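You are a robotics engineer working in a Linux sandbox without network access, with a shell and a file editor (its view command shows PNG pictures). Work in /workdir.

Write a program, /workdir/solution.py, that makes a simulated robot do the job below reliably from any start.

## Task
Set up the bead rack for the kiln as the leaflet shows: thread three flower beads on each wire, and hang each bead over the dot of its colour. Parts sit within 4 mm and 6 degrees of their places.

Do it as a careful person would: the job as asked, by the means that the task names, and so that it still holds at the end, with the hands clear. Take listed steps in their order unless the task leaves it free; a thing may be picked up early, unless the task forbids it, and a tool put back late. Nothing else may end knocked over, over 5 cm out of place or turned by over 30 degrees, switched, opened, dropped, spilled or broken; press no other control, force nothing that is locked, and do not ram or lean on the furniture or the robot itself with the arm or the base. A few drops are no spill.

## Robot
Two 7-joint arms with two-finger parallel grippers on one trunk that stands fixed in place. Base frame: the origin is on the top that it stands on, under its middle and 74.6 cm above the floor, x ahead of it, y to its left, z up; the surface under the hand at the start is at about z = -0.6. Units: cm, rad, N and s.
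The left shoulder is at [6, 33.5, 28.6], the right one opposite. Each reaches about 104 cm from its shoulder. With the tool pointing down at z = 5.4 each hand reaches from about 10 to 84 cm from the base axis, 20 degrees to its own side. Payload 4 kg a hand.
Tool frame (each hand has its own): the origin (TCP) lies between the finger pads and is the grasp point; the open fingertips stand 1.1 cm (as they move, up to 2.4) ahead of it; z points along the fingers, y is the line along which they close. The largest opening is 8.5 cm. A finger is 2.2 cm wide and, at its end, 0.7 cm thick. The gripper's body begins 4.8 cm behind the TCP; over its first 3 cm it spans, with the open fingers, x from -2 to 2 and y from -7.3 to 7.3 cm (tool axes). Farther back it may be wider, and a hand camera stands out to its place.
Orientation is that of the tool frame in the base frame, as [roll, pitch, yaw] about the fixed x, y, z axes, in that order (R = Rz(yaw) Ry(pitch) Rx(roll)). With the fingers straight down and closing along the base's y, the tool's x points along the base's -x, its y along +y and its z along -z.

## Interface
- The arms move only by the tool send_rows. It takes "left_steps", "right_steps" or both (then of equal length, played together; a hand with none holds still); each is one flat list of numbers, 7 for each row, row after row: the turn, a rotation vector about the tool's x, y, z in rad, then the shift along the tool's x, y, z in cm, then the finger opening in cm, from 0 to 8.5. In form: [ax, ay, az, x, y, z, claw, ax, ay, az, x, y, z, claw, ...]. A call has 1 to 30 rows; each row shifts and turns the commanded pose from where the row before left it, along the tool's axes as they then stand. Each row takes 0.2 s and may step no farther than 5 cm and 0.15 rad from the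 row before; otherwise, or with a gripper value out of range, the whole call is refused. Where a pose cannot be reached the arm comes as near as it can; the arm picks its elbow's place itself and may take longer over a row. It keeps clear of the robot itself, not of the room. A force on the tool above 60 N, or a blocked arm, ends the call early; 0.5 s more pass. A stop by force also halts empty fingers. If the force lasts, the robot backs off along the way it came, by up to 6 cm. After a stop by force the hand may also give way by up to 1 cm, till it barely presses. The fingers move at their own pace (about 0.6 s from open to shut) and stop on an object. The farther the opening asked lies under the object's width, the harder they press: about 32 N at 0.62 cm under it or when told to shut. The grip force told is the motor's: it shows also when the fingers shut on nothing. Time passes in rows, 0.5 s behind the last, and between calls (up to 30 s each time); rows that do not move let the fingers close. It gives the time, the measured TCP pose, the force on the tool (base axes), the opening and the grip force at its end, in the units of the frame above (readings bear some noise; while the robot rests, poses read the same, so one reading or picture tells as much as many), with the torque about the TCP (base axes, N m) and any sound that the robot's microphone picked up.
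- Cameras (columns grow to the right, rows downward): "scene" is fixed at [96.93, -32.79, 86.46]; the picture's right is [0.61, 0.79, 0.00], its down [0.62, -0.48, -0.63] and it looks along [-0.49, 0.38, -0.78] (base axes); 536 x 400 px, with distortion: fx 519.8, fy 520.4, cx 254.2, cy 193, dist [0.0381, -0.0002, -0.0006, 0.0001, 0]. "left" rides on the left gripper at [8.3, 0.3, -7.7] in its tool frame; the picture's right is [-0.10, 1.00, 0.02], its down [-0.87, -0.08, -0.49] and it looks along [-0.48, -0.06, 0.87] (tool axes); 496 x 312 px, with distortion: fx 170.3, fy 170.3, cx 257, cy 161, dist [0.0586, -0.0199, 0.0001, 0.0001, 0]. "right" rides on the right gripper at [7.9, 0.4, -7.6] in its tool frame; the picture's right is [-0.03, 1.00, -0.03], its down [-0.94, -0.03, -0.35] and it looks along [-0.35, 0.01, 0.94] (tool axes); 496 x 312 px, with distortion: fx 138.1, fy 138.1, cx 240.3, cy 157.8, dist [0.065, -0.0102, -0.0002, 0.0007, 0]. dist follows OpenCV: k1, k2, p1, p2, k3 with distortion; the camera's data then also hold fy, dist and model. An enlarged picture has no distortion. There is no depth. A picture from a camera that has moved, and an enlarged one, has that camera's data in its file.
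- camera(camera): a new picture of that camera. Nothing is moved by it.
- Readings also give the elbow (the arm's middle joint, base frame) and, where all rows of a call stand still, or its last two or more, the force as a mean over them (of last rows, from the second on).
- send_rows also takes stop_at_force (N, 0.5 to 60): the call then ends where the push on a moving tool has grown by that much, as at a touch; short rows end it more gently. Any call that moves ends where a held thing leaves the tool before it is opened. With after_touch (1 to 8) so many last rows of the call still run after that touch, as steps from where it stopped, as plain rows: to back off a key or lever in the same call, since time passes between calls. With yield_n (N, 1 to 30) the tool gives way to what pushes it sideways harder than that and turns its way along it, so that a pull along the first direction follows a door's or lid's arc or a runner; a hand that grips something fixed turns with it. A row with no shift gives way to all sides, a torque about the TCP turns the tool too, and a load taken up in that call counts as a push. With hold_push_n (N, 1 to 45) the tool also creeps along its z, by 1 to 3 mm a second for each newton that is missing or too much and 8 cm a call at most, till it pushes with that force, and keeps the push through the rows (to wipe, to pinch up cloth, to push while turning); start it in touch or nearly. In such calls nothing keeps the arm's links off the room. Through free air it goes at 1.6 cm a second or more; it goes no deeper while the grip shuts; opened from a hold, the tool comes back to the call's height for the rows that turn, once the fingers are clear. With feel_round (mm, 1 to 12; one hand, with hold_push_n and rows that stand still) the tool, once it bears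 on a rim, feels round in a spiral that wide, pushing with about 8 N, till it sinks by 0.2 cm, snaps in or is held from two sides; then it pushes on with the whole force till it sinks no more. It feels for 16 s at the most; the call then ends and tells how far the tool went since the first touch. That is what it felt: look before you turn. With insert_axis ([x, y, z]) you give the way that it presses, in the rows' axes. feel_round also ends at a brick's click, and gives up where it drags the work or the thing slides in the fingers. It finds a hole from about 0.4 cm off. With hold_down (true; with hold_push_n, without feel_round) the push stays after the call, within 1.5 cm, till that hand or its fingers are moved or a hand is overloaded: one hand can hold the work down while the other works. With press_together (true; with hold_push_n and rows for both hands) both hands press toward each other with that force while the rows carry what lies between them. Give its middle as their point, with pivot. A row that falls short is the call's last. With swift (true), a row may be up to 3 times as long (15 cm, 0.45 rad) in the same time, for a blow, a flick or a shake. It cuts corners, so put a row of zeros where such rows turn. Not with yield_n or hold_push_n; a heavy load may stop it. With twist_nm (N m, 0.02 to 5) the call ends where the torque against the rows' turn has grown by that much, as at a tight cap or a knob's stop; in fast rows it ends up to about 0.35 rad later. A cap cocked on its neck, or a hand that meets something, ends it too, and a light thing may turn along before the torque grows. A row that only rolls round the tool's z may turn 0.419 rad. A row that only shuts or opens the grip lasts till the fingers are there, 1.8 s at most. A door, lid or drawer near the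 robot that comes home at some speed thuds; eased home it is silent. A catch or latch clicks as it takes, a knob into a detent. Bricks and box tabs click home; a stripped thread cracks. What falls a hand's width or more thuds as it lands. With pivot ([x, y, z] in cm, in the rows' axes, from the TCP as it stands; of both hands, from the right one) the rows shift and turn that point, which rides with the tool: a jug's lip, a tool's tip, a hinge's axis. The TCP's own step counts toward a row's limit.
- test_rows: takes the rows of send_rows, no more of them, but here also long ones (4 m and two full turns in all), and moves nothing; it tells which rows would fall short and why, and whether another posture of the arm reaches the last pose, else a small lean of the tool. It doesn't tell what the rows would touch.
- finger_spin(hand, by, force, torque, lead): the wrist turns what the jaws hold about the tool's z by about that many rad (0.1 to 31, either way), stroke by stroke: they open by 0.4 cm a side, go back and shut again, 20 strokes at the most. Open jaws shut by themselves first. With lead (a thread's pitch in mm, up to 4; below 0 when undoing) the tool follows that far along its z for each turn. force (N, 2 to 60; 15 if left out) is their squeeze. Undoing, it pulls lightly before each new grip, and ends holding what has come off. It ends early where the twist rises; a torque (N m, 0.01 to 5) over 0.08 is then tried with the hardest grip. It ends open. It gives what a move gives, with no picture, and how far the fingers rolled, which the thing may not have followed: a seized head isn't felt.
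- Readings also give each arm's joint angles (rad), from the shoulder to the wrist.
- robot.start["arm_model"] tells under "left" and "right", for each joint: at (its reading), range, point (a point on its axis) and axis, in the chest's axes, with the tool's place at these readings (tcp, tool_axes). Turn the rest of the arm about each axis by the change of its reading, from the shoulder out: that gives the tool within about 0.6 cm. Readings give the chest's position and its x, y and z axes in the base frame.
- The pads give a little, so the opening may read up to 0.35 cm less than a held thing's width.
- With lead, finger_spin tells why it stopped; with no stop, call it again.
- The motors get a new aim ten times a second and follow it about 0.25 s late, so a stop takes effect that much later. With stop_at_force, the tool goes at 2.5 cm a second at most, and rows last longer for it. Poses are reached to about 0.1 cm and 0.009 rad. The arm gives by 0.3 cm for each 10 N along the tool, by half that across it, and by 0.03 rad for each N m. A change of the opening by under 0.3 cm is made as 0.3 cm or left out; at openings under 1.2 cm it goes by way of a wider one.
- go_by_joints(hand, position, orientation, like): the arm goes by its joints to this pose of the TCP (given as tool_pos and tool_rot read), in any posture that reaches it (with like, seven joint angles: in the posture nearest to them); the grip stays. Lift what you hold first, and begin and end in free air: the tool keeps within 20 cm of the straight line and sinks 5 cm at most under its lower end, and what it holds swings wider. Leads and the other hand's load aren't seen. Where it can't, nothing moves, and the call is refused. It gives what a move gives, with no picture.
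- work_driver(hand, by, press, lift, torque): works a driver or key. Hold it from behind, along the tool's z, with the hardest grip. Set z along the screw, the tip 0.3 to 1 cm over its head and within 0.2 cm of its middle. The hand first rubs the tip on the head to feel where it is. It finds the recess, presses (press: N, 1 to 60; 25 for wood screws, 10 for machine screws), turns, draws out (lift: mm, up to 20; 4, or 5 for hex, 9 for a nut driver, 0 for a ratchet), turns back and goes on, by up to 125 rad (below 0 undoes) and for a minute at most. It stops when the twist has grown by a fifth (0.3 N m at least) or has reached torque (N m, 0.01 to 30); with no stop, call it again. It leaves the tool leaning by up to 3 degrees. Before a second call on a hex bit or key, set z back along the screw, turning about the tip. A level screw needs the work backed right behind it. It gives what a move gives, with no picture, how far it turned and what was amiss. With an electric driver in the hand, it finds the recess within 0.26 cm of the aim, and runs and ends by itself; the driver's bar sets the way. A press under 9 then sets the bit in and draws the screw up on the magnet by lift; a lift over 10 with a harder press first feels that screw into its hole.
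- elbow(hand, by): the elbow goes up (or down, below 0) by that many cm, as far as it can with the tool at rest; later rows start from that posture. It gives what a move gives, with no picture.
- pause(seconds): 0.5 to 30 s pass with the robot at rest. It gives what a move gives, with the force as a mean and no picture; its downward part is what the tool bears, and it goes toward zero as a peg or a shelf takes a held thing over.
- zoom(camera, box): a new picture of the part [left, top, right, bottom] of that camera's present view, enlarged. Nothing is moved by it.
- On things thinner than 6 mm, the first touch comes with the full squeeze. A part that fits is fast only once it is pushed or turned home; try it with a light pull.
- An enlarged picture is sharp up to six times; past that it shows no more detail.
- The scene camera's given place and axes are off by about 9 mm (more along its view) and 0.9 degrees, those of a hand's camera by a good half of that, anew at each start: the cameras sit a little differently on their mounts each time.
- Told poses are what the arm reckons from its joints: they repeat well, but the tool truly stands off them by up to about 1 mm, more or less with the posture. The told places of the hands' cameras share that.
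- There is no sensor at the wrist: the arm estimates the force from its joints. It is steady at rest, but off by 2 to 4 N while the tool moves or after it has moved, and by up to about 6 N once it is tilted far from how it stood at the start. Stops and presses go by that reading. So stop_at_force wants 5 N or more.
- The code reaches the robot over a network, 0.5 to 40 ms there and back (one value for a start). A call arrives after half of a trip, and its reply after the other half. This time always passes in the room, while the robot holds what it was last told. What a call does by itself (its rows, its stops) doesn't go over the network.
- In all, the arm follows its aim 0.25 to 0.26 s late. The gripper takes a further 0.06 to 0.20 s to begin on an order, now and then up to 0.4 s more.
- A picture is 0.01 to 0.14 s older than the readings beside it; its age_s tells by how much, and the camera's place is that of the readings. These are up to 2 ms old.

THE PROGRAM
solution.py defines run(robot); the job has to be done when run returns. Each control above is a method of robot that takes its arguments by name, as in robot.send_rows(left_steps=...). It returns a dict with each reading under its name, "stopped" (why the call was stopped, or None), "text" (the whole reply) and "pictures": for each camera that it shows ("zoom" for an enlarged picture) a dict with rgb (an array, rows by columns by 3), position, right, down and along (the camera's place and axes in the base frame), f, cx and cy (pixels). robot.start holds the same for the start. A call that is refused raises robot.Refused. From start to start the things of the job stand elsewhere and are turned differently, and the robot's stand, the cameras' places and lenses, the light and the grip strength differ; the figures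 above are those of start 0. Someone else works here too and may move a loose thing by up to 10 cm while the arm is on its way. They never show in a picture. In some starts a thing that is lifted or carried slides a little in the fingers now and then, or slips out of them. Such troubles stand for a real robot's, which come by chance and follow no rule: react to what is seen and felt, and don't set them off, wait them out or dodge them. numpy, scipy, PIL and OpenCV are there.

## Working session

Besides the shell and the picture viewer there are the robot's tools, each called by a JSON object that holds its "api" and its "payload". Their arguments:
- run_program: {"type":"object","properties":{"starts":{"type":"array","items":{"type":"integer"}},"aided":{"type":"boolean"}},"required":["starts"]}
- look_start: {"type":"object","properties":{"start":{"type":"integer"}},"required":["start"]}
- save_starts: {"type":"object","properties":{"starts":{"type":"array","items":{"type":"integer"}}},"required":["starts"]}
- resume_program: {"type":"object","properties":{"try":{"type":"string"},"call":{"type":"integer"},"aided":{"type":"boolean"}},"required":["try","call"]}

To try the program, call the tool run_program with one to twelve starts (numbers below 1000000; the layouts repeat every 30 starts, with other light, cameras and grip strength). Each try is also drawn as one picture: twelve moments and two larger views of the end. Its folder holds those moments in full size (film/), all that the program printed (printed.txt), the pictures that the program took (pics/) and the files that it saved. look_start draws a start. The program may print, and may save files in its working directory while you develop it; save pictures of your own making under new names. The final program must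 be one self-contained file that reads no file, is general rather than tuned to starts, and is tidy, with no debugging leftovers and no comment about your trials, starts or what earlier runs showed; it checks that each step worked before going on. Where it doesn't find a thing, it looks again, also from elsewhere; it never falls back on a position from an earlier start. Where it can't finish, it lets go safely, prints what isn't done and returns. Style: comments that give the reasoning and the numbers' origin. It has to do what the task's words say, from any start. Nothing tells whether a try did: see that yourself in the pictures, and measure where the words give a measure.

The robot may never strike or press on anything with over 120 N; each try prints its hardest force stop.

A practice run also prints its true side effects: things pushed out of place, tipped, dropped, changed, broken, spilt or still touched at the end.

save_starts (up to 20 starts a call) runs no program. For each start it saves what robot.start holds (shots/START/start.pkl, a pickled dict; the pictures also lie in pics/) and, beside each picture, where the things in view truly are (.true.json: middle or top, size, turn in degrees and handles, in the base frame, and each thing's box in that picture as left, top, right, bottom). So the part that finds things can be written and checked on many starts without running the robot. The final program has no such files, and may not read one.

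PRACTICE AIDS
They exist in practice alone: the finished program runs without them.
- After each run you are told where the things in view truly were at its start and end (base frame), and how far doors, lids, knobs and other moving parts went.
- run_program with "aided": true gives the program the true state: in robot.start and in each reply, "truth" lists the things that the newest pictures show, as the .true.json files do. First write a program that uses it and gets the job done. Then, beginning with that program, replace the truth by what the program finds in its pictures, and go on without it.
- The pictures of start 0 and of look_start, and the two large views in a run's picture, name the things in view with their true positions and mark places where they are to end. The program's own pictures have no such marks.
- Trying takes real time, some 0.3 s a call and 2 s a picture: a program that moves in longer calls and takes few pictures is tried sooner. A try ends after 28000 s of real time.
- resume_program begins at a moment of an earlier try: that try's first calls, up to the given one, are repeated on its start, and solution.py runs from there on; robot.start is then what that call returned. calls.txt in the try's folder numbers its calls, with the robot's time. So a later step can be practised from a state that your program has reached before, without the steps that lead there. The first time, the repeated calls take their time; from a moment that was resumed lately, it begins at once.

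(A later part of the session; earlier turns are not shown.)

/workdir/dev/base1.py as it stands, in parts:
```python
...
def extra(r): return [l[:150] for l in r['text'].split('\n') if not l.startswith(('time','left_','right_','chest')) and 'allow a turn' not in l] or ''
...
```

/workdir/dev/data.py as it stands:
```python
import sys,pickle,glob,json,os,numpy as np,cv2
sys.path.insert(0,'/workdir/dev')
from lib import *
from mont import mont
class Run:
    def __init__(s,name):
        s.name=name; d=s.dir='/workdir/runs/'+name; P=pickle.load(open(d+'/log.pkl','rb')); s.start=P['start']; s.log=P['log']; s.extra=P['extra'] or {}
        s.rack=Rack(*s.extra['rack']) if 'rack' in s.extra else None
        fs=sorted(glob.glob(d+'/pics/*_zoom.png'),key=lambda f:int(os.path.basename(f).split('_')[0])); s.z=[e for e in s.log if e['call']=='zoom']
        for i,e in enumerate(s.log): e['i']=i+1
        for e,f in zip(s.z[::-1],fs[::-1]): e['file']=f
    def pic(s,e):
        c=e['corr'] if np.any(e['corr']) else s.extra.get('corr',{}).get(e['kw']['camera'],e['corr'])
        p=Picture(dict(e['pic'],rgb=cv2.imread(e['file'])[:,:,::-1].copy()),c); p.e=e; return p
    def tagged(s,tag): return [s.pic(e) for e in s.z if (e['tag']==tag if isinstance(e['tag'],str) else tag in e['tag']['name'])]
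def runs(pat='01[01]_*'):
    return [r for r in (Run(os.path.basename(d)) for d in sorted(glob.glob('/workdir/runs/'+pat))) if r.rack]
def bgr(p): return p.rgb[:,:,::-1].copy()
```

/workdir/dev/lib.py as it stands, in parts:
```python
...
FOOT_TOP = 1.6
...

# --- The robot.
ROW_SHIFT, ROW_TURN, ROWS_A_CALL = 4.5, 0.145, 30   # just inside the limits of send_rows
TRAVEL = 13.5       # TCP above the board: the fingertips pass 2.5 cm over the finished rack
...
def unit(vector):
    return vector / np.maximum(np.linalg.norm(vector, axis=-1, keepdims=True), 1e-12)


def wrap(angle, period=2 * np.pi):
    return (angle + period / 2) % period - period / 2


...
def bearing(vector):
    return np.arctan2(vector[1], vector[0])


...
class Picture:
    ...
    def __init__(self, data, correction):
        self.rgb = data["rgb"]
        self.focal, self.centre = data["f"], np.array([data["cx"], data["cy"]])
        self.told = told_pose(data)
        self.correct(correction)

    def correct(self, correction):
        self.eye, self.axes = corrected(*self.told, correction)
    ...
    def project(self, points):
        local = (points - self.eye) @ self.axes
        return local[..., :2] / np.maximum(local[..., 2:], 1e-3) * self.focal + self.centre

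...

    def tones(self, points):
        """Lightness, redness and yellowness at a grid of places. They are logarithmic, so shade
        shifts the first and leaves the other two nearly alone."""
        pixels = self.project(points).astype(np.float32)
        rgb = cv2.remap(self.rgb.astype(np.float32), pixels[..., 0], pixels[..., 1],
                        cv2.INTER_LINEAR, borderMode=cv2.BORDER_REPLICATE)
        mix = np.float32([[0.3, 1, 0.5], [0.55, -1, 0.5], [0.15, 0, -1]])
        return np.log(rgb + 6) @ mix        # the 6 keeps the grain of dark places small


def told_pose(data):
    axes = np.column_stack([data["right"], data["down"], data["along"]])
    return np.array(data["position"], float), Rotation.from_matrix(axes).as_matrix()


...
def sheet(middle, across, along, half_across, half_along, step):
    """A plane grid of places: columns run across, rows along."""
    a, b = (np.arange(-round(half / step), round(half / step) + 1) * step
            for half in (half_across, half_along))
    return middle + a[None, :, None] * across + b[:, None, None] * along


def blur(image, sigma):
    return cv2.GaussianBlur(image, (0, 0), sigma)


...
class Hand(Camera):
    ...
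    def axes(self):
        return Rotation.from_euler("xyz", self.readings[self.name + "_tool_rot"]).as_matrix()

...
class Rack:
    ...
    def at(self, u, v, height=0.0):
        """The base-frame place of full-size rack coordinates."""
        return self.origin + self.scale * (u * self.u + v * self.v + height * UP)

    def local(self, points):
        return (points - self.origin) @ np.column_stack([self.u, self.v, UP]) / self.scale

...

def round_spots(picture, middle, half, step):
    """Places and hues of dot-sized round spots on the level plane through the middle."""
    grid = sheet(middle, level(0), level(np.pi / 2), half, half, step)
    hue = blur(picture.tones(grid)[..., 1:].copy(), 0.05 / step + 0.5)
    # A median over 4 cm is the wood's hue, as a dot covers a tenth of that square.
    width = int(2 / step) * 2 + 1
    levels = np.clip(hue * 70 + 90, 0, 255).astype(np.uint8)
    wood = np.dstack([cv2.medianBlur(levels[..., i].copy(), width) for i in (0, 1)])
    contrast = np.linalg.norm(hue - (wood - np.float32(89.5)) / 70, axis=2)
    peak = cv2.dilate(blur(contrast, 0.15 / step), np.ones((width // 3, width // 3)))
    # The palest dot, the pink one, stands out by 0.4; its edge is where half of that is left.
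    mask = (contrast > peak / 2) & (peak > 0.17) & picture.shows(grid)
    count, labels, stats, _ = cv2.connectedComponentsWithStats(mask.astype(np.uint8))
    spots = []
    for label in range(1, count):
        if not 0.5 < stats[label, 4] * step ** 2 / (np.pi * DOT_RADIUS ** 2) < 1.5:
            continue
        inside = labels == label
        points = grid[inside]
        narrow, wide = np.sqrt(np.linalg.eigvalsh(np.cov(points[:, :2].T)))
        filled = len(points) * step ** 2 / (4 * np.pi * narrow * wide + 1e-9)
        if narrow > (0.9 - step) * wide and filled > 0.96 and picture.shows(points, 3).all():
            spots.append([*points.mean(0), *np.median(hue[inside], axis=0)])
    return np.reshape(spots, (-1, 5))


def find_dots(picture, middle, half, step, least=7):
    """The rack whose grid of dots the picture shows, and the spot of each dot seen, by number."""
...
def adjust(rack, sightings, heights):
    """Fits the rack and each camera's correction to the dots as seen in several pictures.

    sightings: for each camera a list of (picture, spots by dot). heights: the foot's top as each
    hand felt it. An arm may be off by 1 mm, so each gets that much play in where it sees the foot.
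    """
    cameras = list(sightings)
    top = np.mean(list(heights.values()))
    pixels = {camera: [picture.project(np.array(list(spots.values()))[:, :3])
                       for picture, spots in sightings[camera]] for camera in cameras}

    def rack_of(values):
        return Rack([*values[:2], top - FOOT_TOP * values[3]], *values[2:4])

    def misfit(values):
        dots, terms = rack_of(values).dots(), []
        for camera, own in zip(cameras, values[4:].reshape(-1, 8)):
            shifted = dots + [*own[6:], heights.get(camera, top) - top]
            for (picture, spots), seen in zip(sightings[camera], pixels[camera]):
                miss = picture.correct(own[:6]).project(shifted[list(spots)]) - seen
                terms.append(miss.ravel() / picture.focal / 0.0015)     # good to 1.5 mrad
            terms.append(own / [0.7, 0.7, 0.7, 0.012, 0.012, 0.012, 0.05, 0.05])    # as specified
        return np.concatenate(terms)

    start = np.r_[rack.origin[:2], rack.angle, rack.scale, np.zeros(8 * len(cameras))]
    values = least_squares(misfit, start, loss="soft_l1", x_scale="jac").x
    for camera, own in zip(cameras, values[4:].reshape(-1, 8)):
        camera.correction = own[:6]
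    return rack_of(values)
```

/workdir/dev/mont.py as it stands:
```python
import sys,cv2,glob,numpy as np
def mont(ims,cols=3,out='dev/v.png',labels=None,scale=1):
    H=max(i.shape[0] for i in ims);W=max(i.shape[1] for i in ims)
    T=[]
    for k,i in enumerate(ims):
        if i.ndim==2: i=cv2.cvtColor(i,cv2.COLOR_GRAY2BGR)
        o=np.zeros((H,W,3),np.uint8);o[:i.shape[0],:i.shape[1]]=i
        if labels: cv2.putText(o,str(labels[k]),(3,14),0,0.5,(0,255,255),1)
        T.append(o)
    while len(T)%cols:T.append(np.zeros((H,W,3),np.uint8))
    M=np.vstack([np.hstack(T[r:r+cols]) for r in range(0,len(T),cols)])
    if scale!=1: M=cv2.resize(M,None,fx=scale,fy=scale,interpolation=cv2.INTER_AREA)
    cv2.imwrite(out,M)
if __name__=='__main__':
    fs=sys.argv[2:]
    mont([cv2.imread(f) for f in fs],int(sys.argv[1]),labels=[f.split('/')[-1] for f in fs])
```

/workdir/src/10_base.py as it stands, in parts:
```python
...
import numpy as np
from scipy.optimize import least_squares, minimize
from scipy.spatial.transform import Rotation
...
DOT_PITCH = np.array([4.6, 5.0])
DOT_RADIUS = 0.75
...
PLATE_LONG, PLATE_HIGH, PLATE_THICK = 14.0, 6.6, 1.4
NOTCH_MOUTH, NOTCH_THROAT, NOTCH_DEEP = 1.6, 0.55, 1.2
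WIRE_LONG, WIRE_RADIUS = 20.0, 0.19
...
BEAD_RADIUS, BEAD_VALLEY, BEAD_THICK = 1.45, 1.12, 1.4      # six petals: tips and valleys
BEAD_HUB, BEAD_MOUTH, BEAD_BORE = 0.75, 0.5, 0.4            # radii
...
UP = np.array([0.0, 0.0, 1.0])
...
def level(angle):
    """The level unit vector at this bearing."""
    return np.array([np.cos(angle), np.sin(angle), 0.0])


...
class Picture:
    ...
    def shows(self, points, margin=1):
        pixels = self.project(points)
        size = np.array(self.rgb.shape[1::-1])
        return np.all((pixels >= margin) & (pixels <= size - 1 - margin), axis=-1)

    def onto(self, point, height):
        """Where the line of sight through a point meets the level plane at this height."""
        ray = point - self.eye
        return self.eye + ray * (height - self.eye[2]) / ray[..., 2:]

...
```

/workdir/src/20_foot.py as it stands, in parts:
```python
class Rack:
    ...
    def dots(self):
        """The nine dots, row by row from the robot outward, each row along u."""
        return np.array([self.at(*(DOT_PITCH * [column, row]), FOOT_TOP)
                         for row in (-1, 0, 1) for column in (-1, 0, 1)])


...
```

View /workdir/dev/v.png

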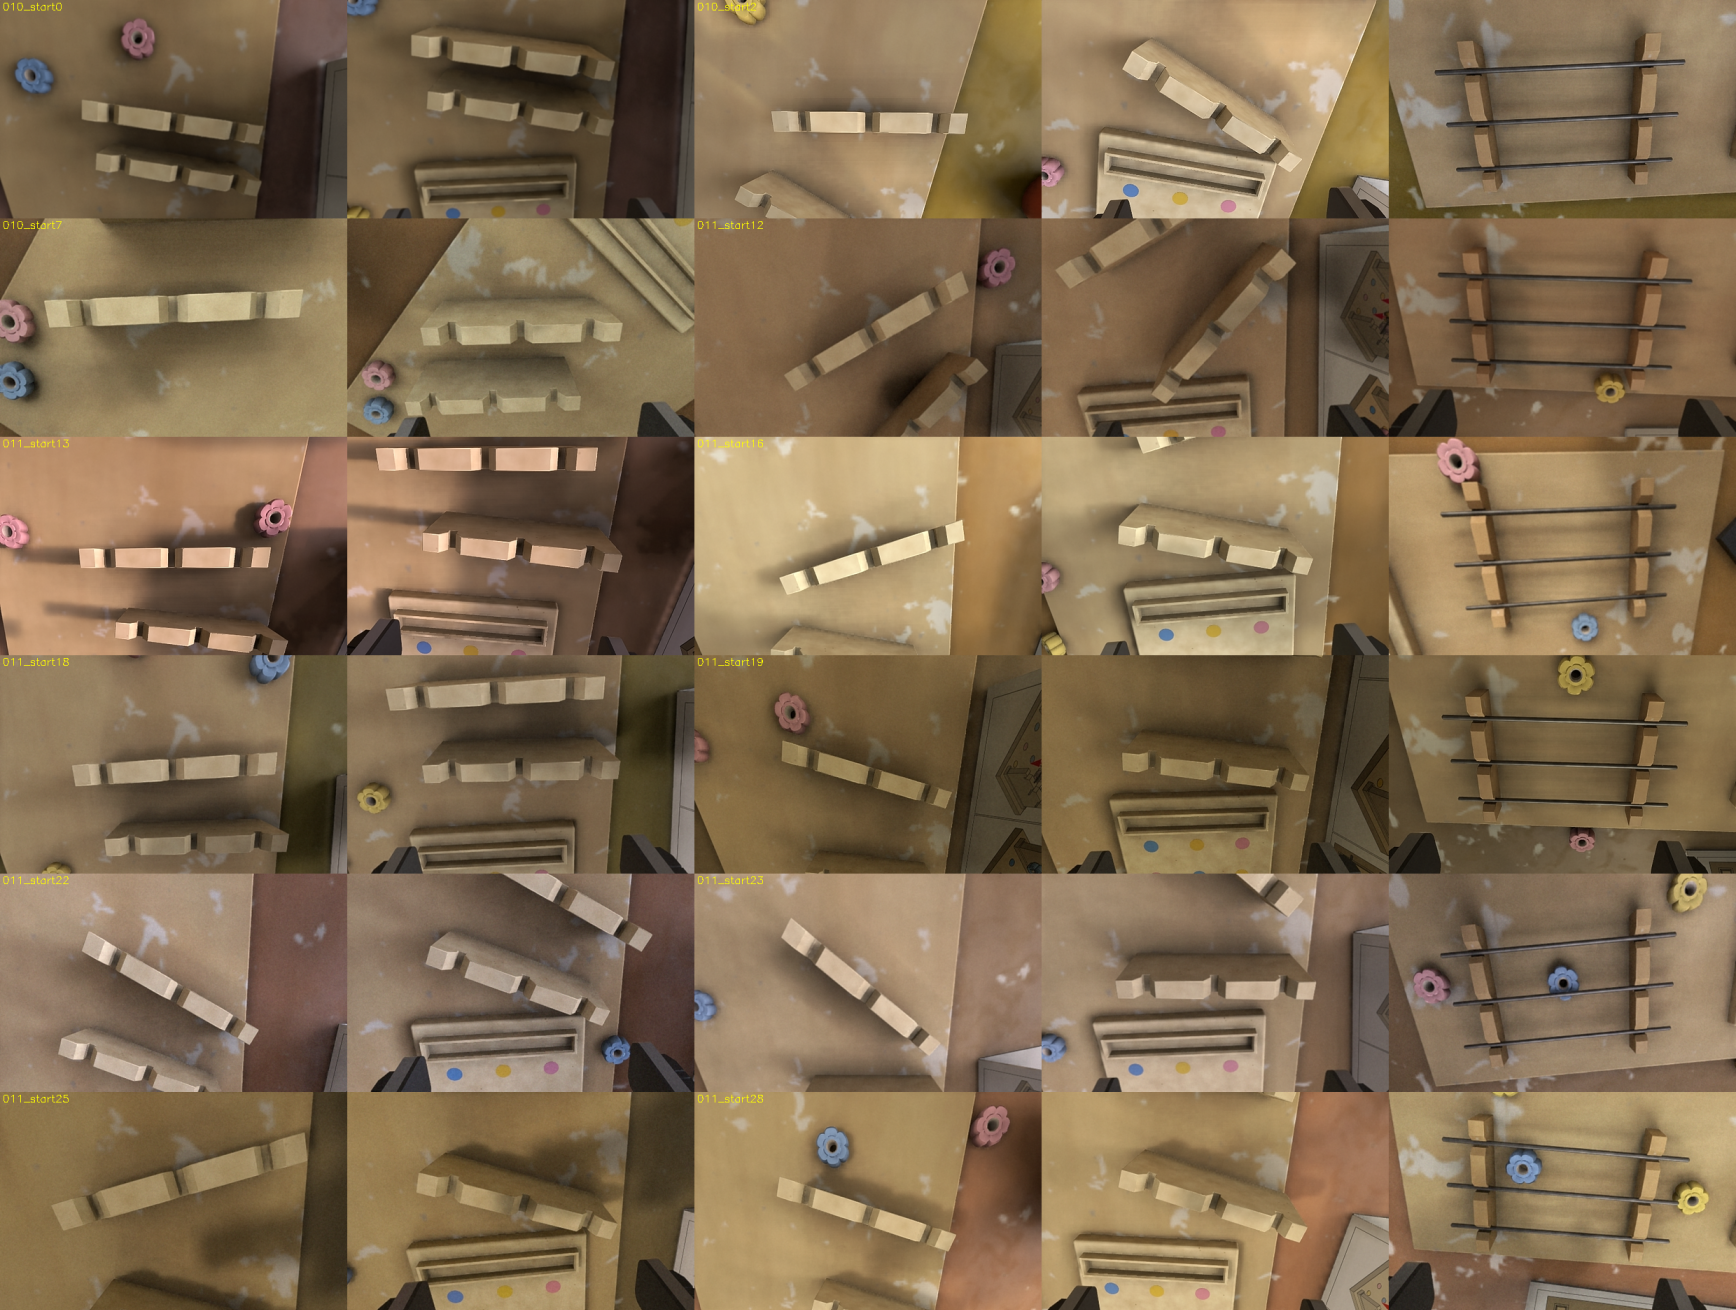

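```bash
cd /workdir && python3 - <<'E'
s=open('src/10_base.py').read()
old=s[s.index("    def tones(self, points):"):s.index("def told_pose")]
new='''    def sample(self, image, points):
        """What an image of this picture's size holds at a grid of places."""
        pixels = self.project(points).astype(np.float32)
        return cv2.remap(image, pixels, None, cv2.INTER_LINEAR, borderMode=cv2.BORDER_REPLICATE)


'''
s=s.replace(old,new)
s=s.replace('''        self.rgb = data["rgb"]
''','''        self.rgb = data["rgb"]
        # Lightness, redness and yellowness. They are logarithmic, so shade shifts the first and
        # leaves the other two nearly alone; the 6 keeps the grain of dark places small.
        mix = np.float32([[0.3, 1, 0.5], [0.55, -1, 0.5], [0.15, 0, -1]])
        self.tones = np.log(blur(self.rgb.astype(np.float32), 0.7) + 6) @ mix
''')
open('src/10_base.py','w').write(s)
s=open('src/20_foot.py').read()
s=s.replace("hue = blur(picture.tones(grid)[..., 1:].copy(), 0.05 / step + 0.5)","hue = blur(picture.sample(picture.tones, grid)[..., 1:].copy(), 0.04 / step + 0.5)")
s=s.replace('"""Places and hues of dot-sized round spots on the level plane through the middle."""','"""The dot-sized round spots on the level plane through the middle, each as a row of\n    x, y, its two pixel coordinates, redness and yellowness."""')
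s=s.replace("            spots.append([*points.mean(0), *np.median(hue[inside], axis=0)])\n    return np.reshape(spots, (-1, 5))","            place = points.mean(0)\n            spots.append([*place[:2], *picture.project(place), *np.median(hue[inside], axis=0)])\n    return np.reshape(spots, (-1, 6))")
s=s.replace('''    pixels = {camera: [picture.project(np.array(list(spots.values()))[:, :3])
                       for picture, spots in sightings[camera]] for camera in cameras}
''','')
s=s.replace('''            for (picture, spots), seen in zip(sightings[camera], pixels[camera]):
''','''            for picture, spots in sightings[camera]:
                seen = np.array(list(spots.values()))[:, 2:4]
''')
s=s.replace('''def round_spots(''','''class Palette:
    """The three colours as the dots show them in this light."""

    def __init__(self, dot_hues):
        # Blue is the least red of the three, and yellow is far yellower than pink.
        redness, yellowness = dot_hues.T
        middle = (yellowness.max() + np.median(yellowness)) / 2
        names = np.where(redness < (redness.min() + np.median(redness)) / 2, "blue",
                         np.where(yellowness > middle, "yellow", "pink"))
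        self.pattern = names.reshape(3, 3).tolist()
        hues = {name: np.median(dot_hues[names == name], axis=0) for name in COLOURS}
        # The mix of the three that has the hue of white flecks and of steel.
        self.grey = np.float32(0.42 * hues["blue"] + 0.33 * hues["pink"] + 0.25 * hues["yellow"])
        self.tints = {name: self.tint(hue) for name, hue in hues.items()}

    def tint(self, hue):
        """Hue counted from grey. Shade and grain change yellowness 2.5 times as much as redness."""
        return np.float32(hue - self.grey) * np.float32([1, 0.4])

    def unlike(self, tones, colour):
        """How far hues lie from a bead's: under 1 on the bead, mostly over 1.3 on wood.
        Beads are 0.6 times as strong in colour as their dots, or stronger."""
        own = self.tints[colour]
        tint, way = self.tint(tones[..., 1:]), unit(own)
        pale = np.maximum(0.6 * np.linalg.norm(own) - tint @ way, 0)
        return np.hypot(tint @ np.float32([-way[1], way[0]]), pale) / 0.06

    def likeness(self, tones, stuff):
        """An image in which things of this stuff are brighter than all that is round them."""
        if stuff == "wood":     # a plate's top has less shade than the board below
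            return 6 * tones[..., 0]
        if stuff == "steel":    # dark and without colour
            return -1.5 * tones[..., 0] - 6 * np.linalg.norm(self.tint(tones[..., 1:]), axis=-1)
        # A bench can have a bead's very hue, but it is darker.
        return tones[..., 0] - 2 * np.tanh(self.unlike(tones, stuff) ** 2 / 2.5)


def round_spots(''')
open('src/20_foot.py','w').write(s)
s=open('src/10_base.py').read()
s=s.replace('''
# --- The robot.''','''COLOURS = ("blue", "pink", "yellow")

# --- The robot.''')
open('src/10_base.py','w').write(s)
s=open('dev/data.py').read()
s+='''
def palette(r):
    f=r.dir+'/pal.pkl'
    if not os.path.exists('/tmp/pal_'+r.name):
        top=r.rack.at(0,0,FOOT_TOP); H={}
        for p in r.tagged('cal')[:12]:
            for k,s in find_dots(p,top,12,0.05,5)[1].items(): H.setdefault(k,[]).append(s[4:])
        pickle.dump(np.array([np.median(H[k],0) for k in range(9)]),open('/tmp/pal_'+r.name,'wb'))
    return Palette(pickle.load(open('/tmp/pal_'+r.name,'rb')))
def facing(p,X,half=2.2,step=0.042):
    d=unit(X-p.eye); a=unit(np.cross(p.axes[:,1],d)); b=np.cross(d,a); return sheet(X,a,b,half,half,step)
def colour_of(pal,p,X):
    T=p.sample(p.tones,facing(p,X,0.9)); return min(COLOURS,key=lambda c:np.percentile(pal.unlike(T,c),30))
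'''
open('dev/data.py','w').write(s)
E
python3 dev/build.py libonly 2>/dev/null || true
cat > dev/build.py <<'E'
import sys,glob
# build.py -> final program ; build.py lib -> dev/lib.py only ; build.py dev [extra.py] -> with recorder
src='\n\n'.join(open(f).read().rstrip()+'\n' for f in sorted(glob.glob('/workdir/src/*.py')))
open('/workdir/dev/lib.py','w').write(src)
if sys.argv[1:2]==['dev']:
    for f in sys.argv[2:]: src+='\n\n'+open(f).read()
    src+='\n\n'+open('/workdir/dev/rec.py').read()
if sys.argv[1:2]!=['lib']: open('/workdir/solution.py','w').write(src)
E
python3 dev/build.py lib
cat > dev/t.py <<'E'
import sys; sys.path.insert(0,'dev')
from data import *
ims=[];lab=[]
for r in runs():
    pal=palette(r); print(r.name,[''.join(c[0] for c in w) for w in pal.pattern],end='; ')
    for p in r.tagged('flower'):
        X=np.array(p.e['tag']['centre']); c=colour_of(pal,p,X); G=p.sample(pal.likeness(p.tones,c),facing(p,X,2.2,0.05))
        ims.append(np.clip((G-np.percentile(G,97))*70+240,0,255).astype(np.uint8)); lab.append(c[0]+(r.name[9:] if len(ims)%18==1 else ''))
    while len(ims)%18: ims.append(ims[0]*0); lab.append('')
mont(ims,18,labels=lab)
E
python3 dev/t.py
```

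```text
010_start0 ['pyb', 'ybp', 'bpy']; 010_start2 ['pyb', 'ybp', 'bpy']; 010_start7 ['pyb', 'ybp', 'bpy']; 011_start12 ['pyb', 'ybp', 'bpy']; 011_start13 ['pyb', 'ybp', 'bpy']; 011_start16 ['pyb', 'ybp', 'bpy']; 011_start18 ['pyb', 'ybp', 'bpy']; 011_start19 ['pyb', 'ybp', 'bpy']; 011_start22 ['pyb', 'ybp', 'bpy']; 011_start23 ['pyb', 'ybp', 'bpy']; 011_start25 ['pyb', 'ybp', 'bpy']; 011_start28 ['pyb', 'ybp', 'bpy']; 
```

View /workdir/dev/v.png

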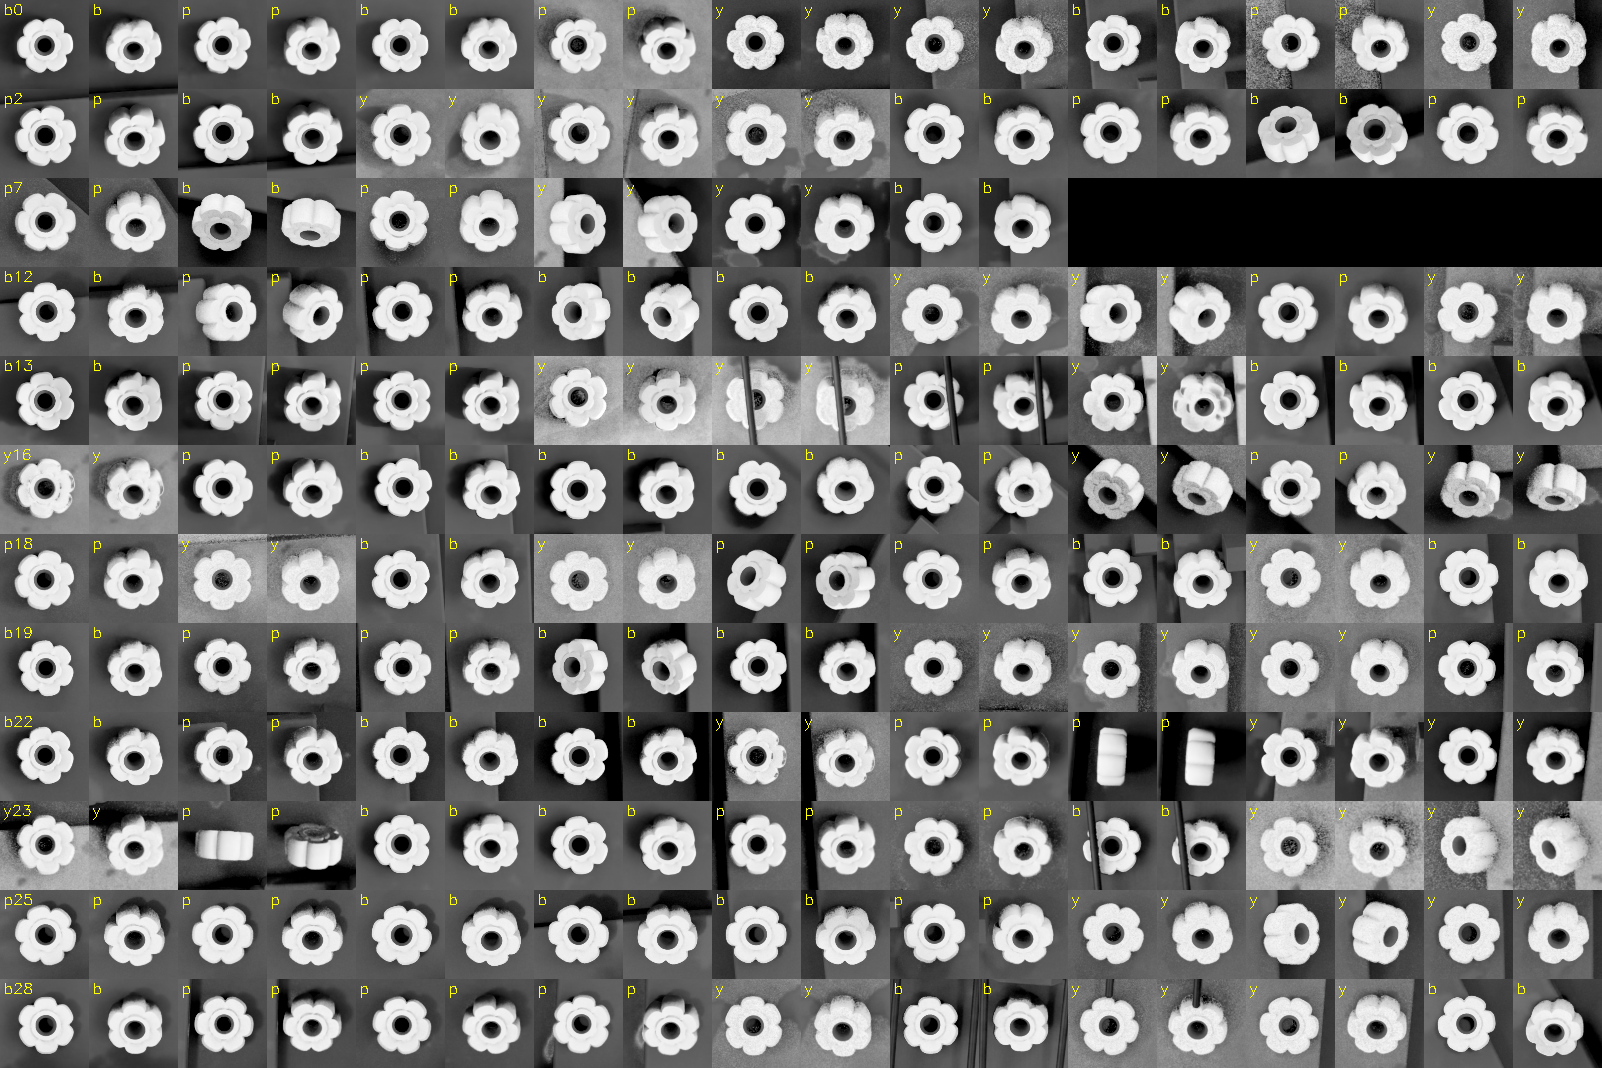

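```bash
cd /workdir && cat > dev/t2.py <<'E'
import sys; sys.path.insert(0,'dev')
from data import *
for r in runs():
    pal=palette(r); D={c:[] for c in COLOURS}; W=[]; Gm=[]
    for p in r.tagged('flower')[::2]:
        t=p.e['tag']; X=np.array(t['centre']); c=colour_of(pal,p,X); g=facing(p,X,2.4,0.05); T=pal.tint(p.sample(p.tones,g)[...,1:]); rr=np.linalg.norm(g-X,axis=2)
        h=np.median(T[(rr>.6)&(rr<1.1)],0); D[c].append((np.degrees(wrap(bearing(h)-bearing(pal.tints[c]))),np.linalg.norm(h)/np.linalg.norm(pal.tints[c])))
        if r.rack.local(X)[2]>0.5: W.append(np.median(T[rr>1.7],0)); Gm.append(np.median(T[(rr>.4)&(rr<.46)],0))
    print(r.name[9:],' '.join('%s %d|%.2f: %d..%d x%.2f'%(c[0],np.degrees(bearing(pal.tints[c])),np.linalg.norm(pal.tints[c]),np.min(D[c],0)[0],np.max(D[c],0)[0],np.min(D[c],0)[1]) for c in COLOURS),'board',np.round(np.degrees([bearing(w) for w in W])).astype(int)[[0,1,-1]],'%.2f'%np.linalg.norm(np.median(W,0)),'mouth',np.round(np.median(Gm,0),2))
E
python3 dev/t2.py
```

```text
0 b -148|0.45: 0..0 x0.75 p 1|0.38: 0..2 x0.75 y 69|0.41: 4..7 x0.64 board [45 49 44] 0.17 mouth [0.04 0.03]
2 b -148|0.40: -1..0 x0.64 p 2|0.34: 0..2 x0.71 y 69|0.36: 0..5 x0.65 board [44 47 45] 0.17 mouth [0.07 0.05]
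7 b -147|0.34: -2..-1 x0.72 p 3|0.29: 0..0 x0.73 y 70|0.30: 0..4 x0.69 board [48 50 48] 0.14 mouth [0.04 0.03]
12 b -154|0.48: 0..0 x0.64 p 0|0.40: 0..2 x0.76 y 59|0.40: 0..4 x0.72 board [39 39 39] 0.22 mouth [0.1  0.05]
13 b -147|0.37: -2..0 x0.70 p 4|0.31: 2..5 x0.77 y 71|0.32: 3..7 x0.72 board [55 52 57] 0.16 mouth [0.03 0.05]
16 b -149|0.38: 0..0 x0.59 p 1|0.32: -1..5 x0.62 y 69|0.34: -5..8 x0.57 board [51 53 43] 0.16 mouth [0.05 0.04]
18 b -148|0.37: -1..0 x0.73 p 2|0.31: -2..0 x0.68 y 68|0.34: 6..8 x0.62 board [46 53 56] 0.14 mouth [0.03 0.03]
19 b -149|0.40: 0..0 x0.66 p 1|0.34: -3..2 x0.72 y 66|0.36: 6..8 x0.60 board [44 44 44] 0.17 mouth [0.05 0.03]
22 b -151|0.43: 0..1 x0.68 p 0|0.36: 0..3 x0.76 y 65|0.38: 0..3 x0.65 board [41 27 42] 0.18 mouth [0.06 0.03]
23 b -148|0.32: 0..0 x0.73 p 3|0.27: 0..3 x0.80 y 69|0.28: 3..6 x0.69 board [47 52 51] 0.13 mouth [0.03 0.03]
25 b -141|0.42: 0..0 x0.74 p 2|0.35: -1..-1 x0.72 y 78|0.43: 3..5 x0.59 board [53 52 54] 0.16 mouth [0.03 0.02]
28 b -146|0.38: 0..1 x0.65 p 2|0.32: 2..3 x0.83 y 72|0.35: 6..7 x0.61 board [46 46 52] 0.14 mouth [0.04 0.04]
```

```bash
cd /workdir && python3 - <<'E'
s=open('src/20_foot.py').read()
s=s.replace('''        Beads are 0.6 times as strong in colour as their dots, or stronger."""
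        own = self.tints[colour]
        tint, way = self.tint(tones[..., 1:]), unit(own)''','''        Beads are a trace less red than their dots, and at least 0.6 times as strong in colour."""
        own = self.tints[colour]
        tint, way = self.tint(tones[..., 1:]), unit(own - np.float32([0.035, 0]))''')
open('src/20_foot.py','w').write(s)
E
cat > src/30_things.py <<'E'
def dot(a, b):
    return np.sum(a * b, axis=-1, keepdims=True)


def block(*spans, step=0.5):
    """Points that fill a box, given by its (low, high) or its one value along each axis."""
    lines = [np.linspace(np.min(span), np.max(span), int(np.ceil(np.ptp(span) / step)) + 1)
             for span in spans]
    return np.stack(np.meshgrid(*lines), axis=-1).reshape(-1, len(spans))


def circle(count):
    """Unit vectors round the x axis."""
    angles = np.arange(count) * 2 * np.pi / count
    return np.column_stack([0 * angles, np.cos(angles), np.sin(angles)])


def frame(axis, upward=UP):
    """Right-handed axes whose x is this one, and whose z points upward as far as it can."""
    y = unit(np.cross(upward, axis) + 1e-6 * np.cross([1, 0, 0], axis))
    return np.column_stack([axis, y, np.cross(axis, y)])


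class Part:
    """A loose part. Its x axis runs along a plate or wire, and through a bead's hole.

    A part is measured by laying pairs of probes across the edges that a camera would see, and
    seeking the pose in which most pairs have the part's stuff on their inner side only.
    """

    AXIS = np.array([1.0, 0.0, 0.0])
    either_way = 0.0        # what an edge counts for when it is brighter outside

    def __init__(self, stuff, scale, centre, axes):
        self.stuff, self.scale, self.centre, self.axes = stuff, scale, centre, axes
        self.match = 0.0

    @property
    def axis(self):
        return self.axes[:, 0]

    def at(self, points):
        return self.centre + self.scale * np.asarray(points, float) @ self.axes.T

    def posed(self, centre, axes=None):
        return type(self)(self.stuff, self.scale, centre, self.axes if axes is None else axes)

    def fitted(self, pictures, palette, shifts, turns=()):
        """The part in the pose that matches the pictures best. It may lie off the present one by
        any share of each shift and of each turn (a rotation vector), either way."""
        images = [palette.likeness(picture.tones, self.stuff) for picture in pictures]
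        freedom = block_diag(np.reshape(shifts, (-1, 3)), np.reshape(turns, (-1, 3)))
        travel = np.linalg.norm(freedom * np.repeat([1, self.reach], 3), axis=1)

        def poses(shares):
            change = np.atleast_2d(shares) @ freedom
            return (self.centre + change[:, :3],
                    Rotation.from_rotvec(change[:, 3:]).as_matrix() @ self.axes)

        def match(shares, gap):
            centres, axes = poses(shares)
            total, count = 0, 0
            for picture, image in zip(pictures, images):
                eyes = (picture.eye - centres)[:, None] @ axes / self.scale
                *pair, weight = self.probes(eyes, gap)
                inner, outer = (centres[:, None] + self.scale * side @ axes.transpose(0, 2, 1)
                                for side in pair)
                step = np.tanh(2 * (picture.sample(image, inner) - picture.sample(image, outer)))
                step += (1 + self.either_way) * np.maximum(-step, 0) * bool(self.either_way)
                seen = picture.shows(outer)
                total += np.sum(step * weight * seen, axis=1)
                count += np.sum(weight * np.where(seen, 1, 0.3), axis=1)
            return total / count

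        # Differential evolution, with the probes closing in on the edges as it settles.
        random = np.random.default_rng(0)
        trials = np.vstack([0 * travel, random.uniform(-1, 1, (300 * len(travel), len(travel)))])
        for gap in np.geomspace(0.4, 0.07, 30):
            best = trials[np.argsort(-match(trials, gap))[:20]]
            a, b, c = best[random.integers(20, size=(3, 100))]
            jitter = random.normal(size=a.shape) * np.minimum(0.2 * gap / travel, 0.3)
            trials = np.vstack([best, np.clip(a + 0.7 * (b - c) + jitter, -1, 1)])
        found = self.posed(*(each[0] for each in poses(np.median(best, axis=0))))
        found.match = match(np.median(best, axis=0), 0.15)[0]
        return found


class Bead(Part):
    reach = BEAD_RADIUS

    def probes(self, eyes, gap):
        """The outline of a drum with rounded edges, which the petals fill to 0.4 mm but for the
        narrow cuts between them, and the mouth of the hole."""
        rounding, radius, half = 0.2, 1.39, 0.62
        sight = unit(eyes)
        facing = sight[..., :1]
        near = np.where(facing < 0, -1, 1)
        spokes = circle(32)
        out = near * unit(np.cross(np.cross(self.AXIS, spokes), sight))
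        rim = ((radius - rounding) * spokes + rounding * out
               + (half - rounding) * np.tanh(50 * out[..., :1]) * self.AXIS)
        flank = unit(np.cross(self.AXIS, sight)) * np.repeat([[-1], [1]], 4, axis=0)
        side = radius * flank + np.tile([-0.36, -0.12, 0.12, 0.36], 2)[:, None] * self.AXIS
        mouth = BEAD_MOUTH * spokes + near * BEAD_THICK / 2 * self.AXIS
        # The wall between mouth and valleys is only 6 mm wide.
        inner = [rim - gap * out, side - gap * flank, mouth + min(gap, 0.3) * spokes]
        outer = [rim + gap * out, side + gap * flank, mouth - min(gap, 0.3) * spokes]
        square = np.abs(facing[:, 0])
        weight = np.repeat(np.hstack([square ** 0, np.sqrt(1 - square ** 2), square]),
                           [32, 8, 32], axis=1)
        return np.concatenate(inner, 1), np.concatenate(outer, 1), weight

    def body(self):
        return self.at(np.vstack([BEAD_RADIUS * circle(16) + x * self.AXIS for x in (-0.6, 0.6)]))


class Wire(Part):
    reach = WIRE_LONG / 2

    def probes(self, eyes, gap):
        """Both flanks and both ends."""
        line = np.linspace(-9.6, 9.6, 25)[:, None] * self.AXIS
        flank = unit(np.cross(self.AXIS, eyes))
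        lines = np.vstack([line, line])
        flanks = flank * np.repeat([[-1], [1]], len(line), axis=0)
        way = np.repeat([[-1], [1]], 3, axis=0) * self.AXIS
        ends = WIRE_LONG / 2 * way + flank * np.tile([-0.1, 0, 0.1], 2)[:, None]
        # Seen aslant, an end's round face bulges out beyond the end of the axis.
        cosine = np.abs(unit(eyes - ends)[..., :1])
        sine = np.sqrt(np.maximum(1 - cosine ** 2, 0.05))
        ends = ends + way * 0.8 * WIRE_RADIUS * cosine / sine
        inner = [lines + max(WIRE_RADIUS - gap, 0) * flanks, ends - way * gap / sine]
        outer = [lines + (WIRE_RADIUS + gap) * flanks, ends + way * gap / sine]
        return np.concatenate(inner, 1), np.concatenate(outer, 1), np.repeat([1, 2], [50, 6])

    def body(self):
        return self.at(block((-10, 10), (-WIRE_RADIUS, WIRE_RADIUS), WIRE_RADIUS))


class Plate(Part):
    """Its z axis points to the notched edge."""

    reach = PLATE_LONG / 2
    either_way = 0.5        # the hand's shadow can make it darker than the board

    def probes(self, eyes, gap):
        """The four lands of the notched edge, its ends, and the dark throats of the notches."""
        top, half = PLATE_HIGH / 2, PLATE_THICK / 2
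        lands = np.r_[1.1:4:0.7, 6.1, 6.7]
        inner, outer = [], []
        for side in (-1, 1):
            for x in np.r_[lands, -lands]:
                inner.append([x, side * (half - gap), top])
                outer.append([x, side * (half + gap), top])
            for y in (-0.4, 0, 0.4):
                inner.append([side * (PLATE_LONG / 2 - gap), y, top])
                outer.append([side * (PLATE_LONG / 2 + gap), y, top])
                for x in np.array([-1, 0, 1]) * DOT_PITCH[1]:
                    inner.append([x + side * (NOTCH_THROAT / 2 + gap), y, top - 0.65])
                    outer.append([x + side * max(NOTCH_THROAT / 2 - gap, 0), y, top - 0.65])
        return np.array(inner), np.array(outer), 1.0

    def body(self):
        return self.at(block((-7, 7), (-0.7, 0.7), (-3.3, 3.3), step=0.7))


def disc(radius):
    return cv2.getStructuringElement(cv2.MORPH_ELLIPSE, (2 * round(radius) + 1,) * 2)


def peaks(strength, least, apart):
    """The indices of a map's peaks, strongest first."""
    strength = strength.copy()
    while strength.max() > least:
        index = np.unravel_index(strength.argmax(), strength.shape)
        yield index
        cv2.circle(strength, (int(index[1]), int(index[0])), round(apart), 0, -1)


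def bench(rack, height, step):
    """A level grid over all that lies between the leaflet and the bench's front edge."""
    return sheet(rack.at(0, 2.5, height), rack.u, rack.v, 58, 23, step)


def spot_beads(pictures, palette, rack):
    """Bead-sized patches of bead colour, the most distinct first."""
    step = 0.125
    grid = bench(rack, 0.4, step)       # midway between beads on the board and beside it
    beads = []
    for colour in COLOURS:
        strength = np.zeros(grid.shape[:2], np.float32)
        for picture in pictures:
            seen = picture.shows(grid).astype(np.uint8)
            left, top, width, height = cv2.boundingRect(seen)
            if min(width, height) < 3 / step:
                continue
            window = np.s_[top:top + height, left:left + width]
            tones = picture.sample(picture.tones, grid[window])
            image = blur(palette.likeness(tones, colour), 1)
            coloured = np.float32(palette.unlike(blur(tones, 1), colour) < 1.1) * seen[window]
            for place in picture.onto(rack.dots(), grid[0, 0, 2]):
                coloured[np.linalg.norm(grid[window] - place, axis=2) < 1.2 * DOT_RADIUS] = 0
            # Fill the hole, then drop what is thinner than a bead that stands on its rim.
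            image = cv2.morphologyEx(image, cv2.MORPH_CLOSE, disc(0.6 / step))
            image = cv2.morphologyEx(image, cv2.MORPH_OPEN, disc(0.4 / step))
            around = np.sort([shift(image, spoke[1:] * 2.1 / step, order=0, mode="nearest")
                              for spoke in circle(12)], axis=0)[-3]
            kernel = np.float32(disc(1.3 / step))
            filled = cv2.filter2D(coloured, -1, kernel / kernel.sum())
            own = np.tanh(image - around) * filled * (filled > 0.35) * seen[window]
            strength[window] = np.maximum(strength[window], blur(own, 0.25 / step))
        for index in peaks(strength, 0.1, 2.2 / step):
            beads.append(Bead(colour, rack.scale, grid[index], frame(UP)))
            beads[-1].match = strength[index]
    return sorted(beads, key=lambda bead: -bead.match)


def spot_bars(pictures, palette, rack, stuff, height, width, profile):
    """Places and directions of level bars of this stuff and width, the most distinct first.
    The profile tells along a bar how bright it is there."""
    step = 0.125
    grid = bench(rack, height, step)
    total, count = np.zeros((2, *grid.shape[:2]), np.float32)
    for picture in pictures:
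        image = picture.sample(palette.likeness(picture.tones, stuff), grid)
        seen = picture.shows(grid)
        total += seen * np.tanh(3 * (blur(image, 0.8) - blur(image, 0.7 * width / step)))
        count += seen
    image = total / np.maximum(count, 1)
    offsets = sheet(np.zeros(3), rack.u, rack.v, 10.5, 10.5, step)
    angles = np.arange(0, np.pi, min(width / 15, 0.05))
    scores = []
    for angle in angles:
        along, across = np.abs(offsets @ level(angle)), np.abs(offsets @ level(angle + np.pi / 2))
        own = profile(along / rack.scale)
        kernel = np.where(across < width / 2, own, -np.maximum(own, 0) * (across < width))
        scores.append(cv2.filter2D(image, -1, np.float32(kernel / np.abs(kernel).sum())))
    strength, best = np.max(scores, axis=0), np.argmax(scores, axis=0)
    return [(grid[index], level(angles[best[index]]), strength[index])
            for index in peaks(strength, 0.2, 1.3 / step)]


def spot_plates(pictures, palette, rack):
    def profile(along):
        notch = np.abs(wrap(along, DOT_PITCH[1]))
        return ((notch > NOTCH_MOUTH / 2) - 6.0 * (notch < NOTCH_THROAT / 2)) * (along < 7)

    return spot_bars(pictures, palette, rack, "wood", PLATE_HIGH - 0.3, PLATE_THICK, profile)
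E
sed -i 's/^from scipy.optimize import least_squares, minimize/from scipy.linalg import block_diag\nfrom scipy.ndimage import shift\nfrom scipy.optimize import least_squares/; /^import re$/,+1d' src/10_base.py; python3 dev/build.py lib
cat > dev/tb.py <<'E'
import sys,time; sys.path.insert(0,'dev')
from data import *
rng=np.random.default_rng(1); E=[]
for r in runs():
    pal=palette(r); ps=r.tagged('flower')
    for X in {tuple(p.e['tag']['centre']) for p in ps}:
        pp=[p for p in ps if tuple(p.e['tag']['centre'])==X]; t=pp[0].e['tag']; X=np.array(X); c=colour_of(pal,pp[0],X)
        g=X+np.r_[rng.uniform(-.5,.5,2),0]; g[2]=r.rack.origin[2]+0.1; t0=time.time()
        f=Bead(c,r.rack.scale,g,frame(UP)).fitted(pp,pal,np.eye(3)*[1,1,.9],np.eye(3)[:2]*1.6)
        tilt=np.degrees(np.arccos(abs(f.axis[2]))); e=f.centre-X; E.append([*e,tilt-t['tilt'],f.match,time.time()-t0])
        if t['tilt'] or np.abs(e).max()>0.17 or tilt>6 or f.match<0.75: print(r.name,c,len(pp),np.round(e,2),'tilt %.0f/%d m %.2f'%(tilt,t['tilt'],f.match))
print(np.round(np.mean(E,0),3),np.round(np.std(E,0),3))
E
python3 dev/tb.py
```

```text
010_start0 yellow 2 [-0.03  0.01  0.24] tilt 8/0 m 0.98
010_start0 pink 2 [-0.07  0.04  0.18] tilt 9/0 m 0.99
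010_start0 pink 2 [-0.05  0.08  0.15] tilt 9/0 m 0.95
010_start0 blue 2 [-0.01  0.06  0.03] tilt 8/0 m 0.98
010_start0 blue 2 [0.02 0.06 0.24] tilt 6/0 m 0.99
010_start0 yellow 2 [0.01 0.09 0.28] tilt 7/0 m 0.99
010_start0 blue 2 [-0.02  0.03  0.2 ] tilt 1/0 m 0.99
010_start0 pink 2 [-0.04  0.1   0.28] tilt 7/0 m 0.99
010_start2 blue 2 [-0.07 -0.03  0.01] tilt 8/0 m 0.95
010_start2 pink 2 [-0.04 -0.02  0.26] tilt 9/0 m 0.98
010_start2 yellow 2 [-0.08 -0.03  0.29] tilt 1/0 m 0.97
010_start2 pink 2 [-0.07  0.05  0.21] tilt 8/0 m 0.98
010_start2 blue 2 [-0.04 -0.04  0.24] tilt 7/0 m 0.96
010_start2 yellow 2 [-0.07 -0.06  0.21] tilt 6/0 m 0.91
010_start2 blue 2 [-0.08  0.09  0.1 ] tilt 41/41 m 0.99
010_start2 yellow 2 [-0.09 -0.08  0.12] tilt 8/0 m 0.95
010_start2 pink 2 [-0.19 -0.    0.1 ] tilt 6/0 m 0.96
010_start7 yellow 2 [-0.05 -0.06  0.13] tilt 40/41 m 0.99
010_start7 blue 2 [-0.08  0.04  0.19] tilt 6/0 m 0.98
010_start7 pink 2 [-0.11  0.12  0.21] tilt 5/0 m 0.97
010_start7 blue 2 [-0.01 -0.02  0.18] tilt 33/37 m 1.00
011_start12 blue 2 [-0.11  0.12  0.16] tilt 10/0 m 0.97
011_start12 yellow 2 [-0.07 -0.1   0.2 ] tilt 30/28 m 0.99
011_start12 pink 2 [-0.14  0.06  0.09] tilt 9/0 m 0.98
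011_start12 blue 2 [-0.12  0.02  0.18] tilt 7/0 m 0.98
011_start12 pink 2 [-0.14  0.08  0.01] tilt 33/33 m 0.98
011_start12 blue 2 [-0.1   0.02  0.07] tilt 33/33 m 1.00
011_start12 pink 2 [-0.14 -0.12  0.15] tilt 8/0 m 0.97
011_start13 yellow 2 [-0.11  0.01  0.23] tilt 9/0 m 0.83
011_start13 pink 2 [-0.06 -0.05  0.29] tilt 12/0 m 0.92
011_start13 pink 2 [-0.12  0.08  0.02] tilt 9/0 m 0.98
011_start13 blue 2 [-0.09 -0.01  0.19] tilt 7/0 m 0.97
011_start13 yellow 2 [-0.03 -0.12  0.12] tilt 13/0 m 0.98
011_start13 yellow 2 [-0.06 -0.07  0.17] tilt 7/0 m 0.95
011_start16 pink 2 [-0.03 -0.22  0.29] tilt 4/0 m 0.97
011_start16 blue 2 [-0.07 -0.18  0.29] tilt 5/0 m 0.96
011_start16 yellow 2 [-0.14 -0.05 -0.23] tilt 35/39 m 0.93
011_start16 pink 2 [-0.07 -0.13  0.17] tilt 10/0 m 0.96
011_start16 blue 2 [-0.03  0.05 -0.01] tilt 10/0 m 0.98
011_start16 yellow 2 [-0.04 -0.    0.02] tilt 36/39 m 0.99
011_start16 yellow 2 [-0.02 -0.06  0.17] tilt 9/0 m 0.95
011_start16 blue 2 [-0.05 -0.03 -0.23] tilt 8/0 m 0.97
011_start18 blue 2 [-0.07  0.03  0.05] tilt 10/0 m 0.95
011_start18 pink 2 [-0.02  0.12  0.03] tilt 13/0 m 0.97
011_start18 yellow 2 [-0.03  0.08  0.15] tilt 11/0 m 0.96
011_start18 pink 2 [-0.05  0.09 -0.01] tilt 11/0 m 0.99
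011_start18 blue 2 [0.05 0.07 0.22] tilt 6/0 m 0.97
011_start18 pink 2 [-0.    0.08  0.23] tilt 39/41 m 1.00
011_start18 yellow 2 [-0.    0.07  0.24] tilt 7/0 m 0.99
011_start18 yellow 2 [-0.06  0.12 -0.08] tilt 9/0 m 0.96
011_start18 blue 2 [-0.02  0.03  0.26] tilt 8/0 m 0.97
011_start19 pink 2 [-0.08 -0.01 -0.05] tilt 6/0 m 0.99
011_start19 blue 2 [-0.07 -0.03  0.07] tilt 35/35 m 1.00
011_start19 yellow 2 [-0.05 -0.06  0.04] tilt 12/0 m 0.99
011_start19 pink 2 [-0.14  0.03  0.04] tilt 9/0 m 0.98
011_start22 yellow 2 [-0.04  0.02  0.36] tilt 7/0 m 0.95
011_start22 yellow 2 [-0.08 -0.1   0.19] tilt 15/0 m 0.96
011_start22 blue 2 [-0.08  0.02  0.02] tilt 10/0 m 1.00
011_start22 pink 2 [-0.18 -0.05  0.  ] tilt 8/0 m 0.99
011_start22 blue 2 [-0.07 -0.    0.09] tilt 6/0 m 0.97
011_start22 pink 2 [-0.15 -0.02  0.16] tilt 10/0 m 0.98
011_start22 pink 2 [-0.02  0.02  0.51] tilt 89/90 m 0.96
011_start23 yellow 2 [-0.02  0.03  0.15] tilt 39/42 m 0.97
011_start23 yellow 2 [-0.09 -0.08  0.21] tilt 8/0 m 0.96
011_start23 pink 2 [-0.18 -0.06  0.27] tilt 87/90 m 0.80
011_start23 yellow 2 [-0.12 -0.    0.13] tilt 9/0 m 0.97
011_start23 pink 2 [-0.12 -0.04  0.03] tilt 10/0 m 0.98
011_start23 blue 2 [-0.12 -0.04  0.07] tilt 11/0 m 0.95
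011_start23 pink 2 [-0.09 -0.06  0.14] tilt 9/0 m 0.99
011_start23 blue 2 [-0.05 -0.1   0.12] tilt 8/0 m 0.85
011_start25 yellow 2 [ 0.06  0.05 -0.  ] tilt 41/44 m 1.00
011_start25 blue 2 [-0.09  0.06  0.18] tilt 8/0 m 0.97
011_start25 pink 2 [-0.01  0.08  0.05] tilt 10/0 m 0.97
011_start25 pink 2 [-0.03  0.08  0.17] tilt 10/0 m 0.97
011_start25 blue 2 [-0.02  0.    0.12] tilt 9/0 m 0.96
011_start25 blue 2 [-0.02  0.02  0.21] tilt 9/0 m 0.97
011_start25 yellow 2 [0.06 0.04 0.13] tilt 7/0 m 0.99
011_start25 yellow 2 [0.05 0.09 0.11] tilt 8/0 m 0.99
011_start25 pink 2 [0.03 0.05 0.07] tilt 7/0 m 0.99
011_start28 blue 2 [-0.12 -0.13 -0.26] tilt 5/0 m 0.96
011_start28 blue 2 [-0.14  0.    0.34] tilt 4/0 m 0.97
011_start28 pink 2 [-0.08  0.1  -0.04] tilt 11/0 m 0.99
011_start28 pink 2 [-0.18  0.06  0.33] tilt 10/0 m 0.96
011_start28 yellow 2 [-0.16 -0.12  0.  ] tilt 13/0 m 0.98
011_start28 pink 2 [-0.14  0.15 -0.08] tilt 7/0 m 0.97
011_start28 yellow 2 [-0.15 -0.18 -0.04] tilt 8/0 m 0.97
011_start28 blue 2 [-0.11  0.17 -0.08] tilt 10/0 m 0.97
011_start28 yellow 2 [-0.09 -0.13  0.23] tilt 1/0 m 0.97
[-7.000e-02  3.000e-03  1.210e-01  6.155e+00  9.690e-01  1.230e-01] [0.056 0.076 0.122 4.12  0.03  0.006]
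```

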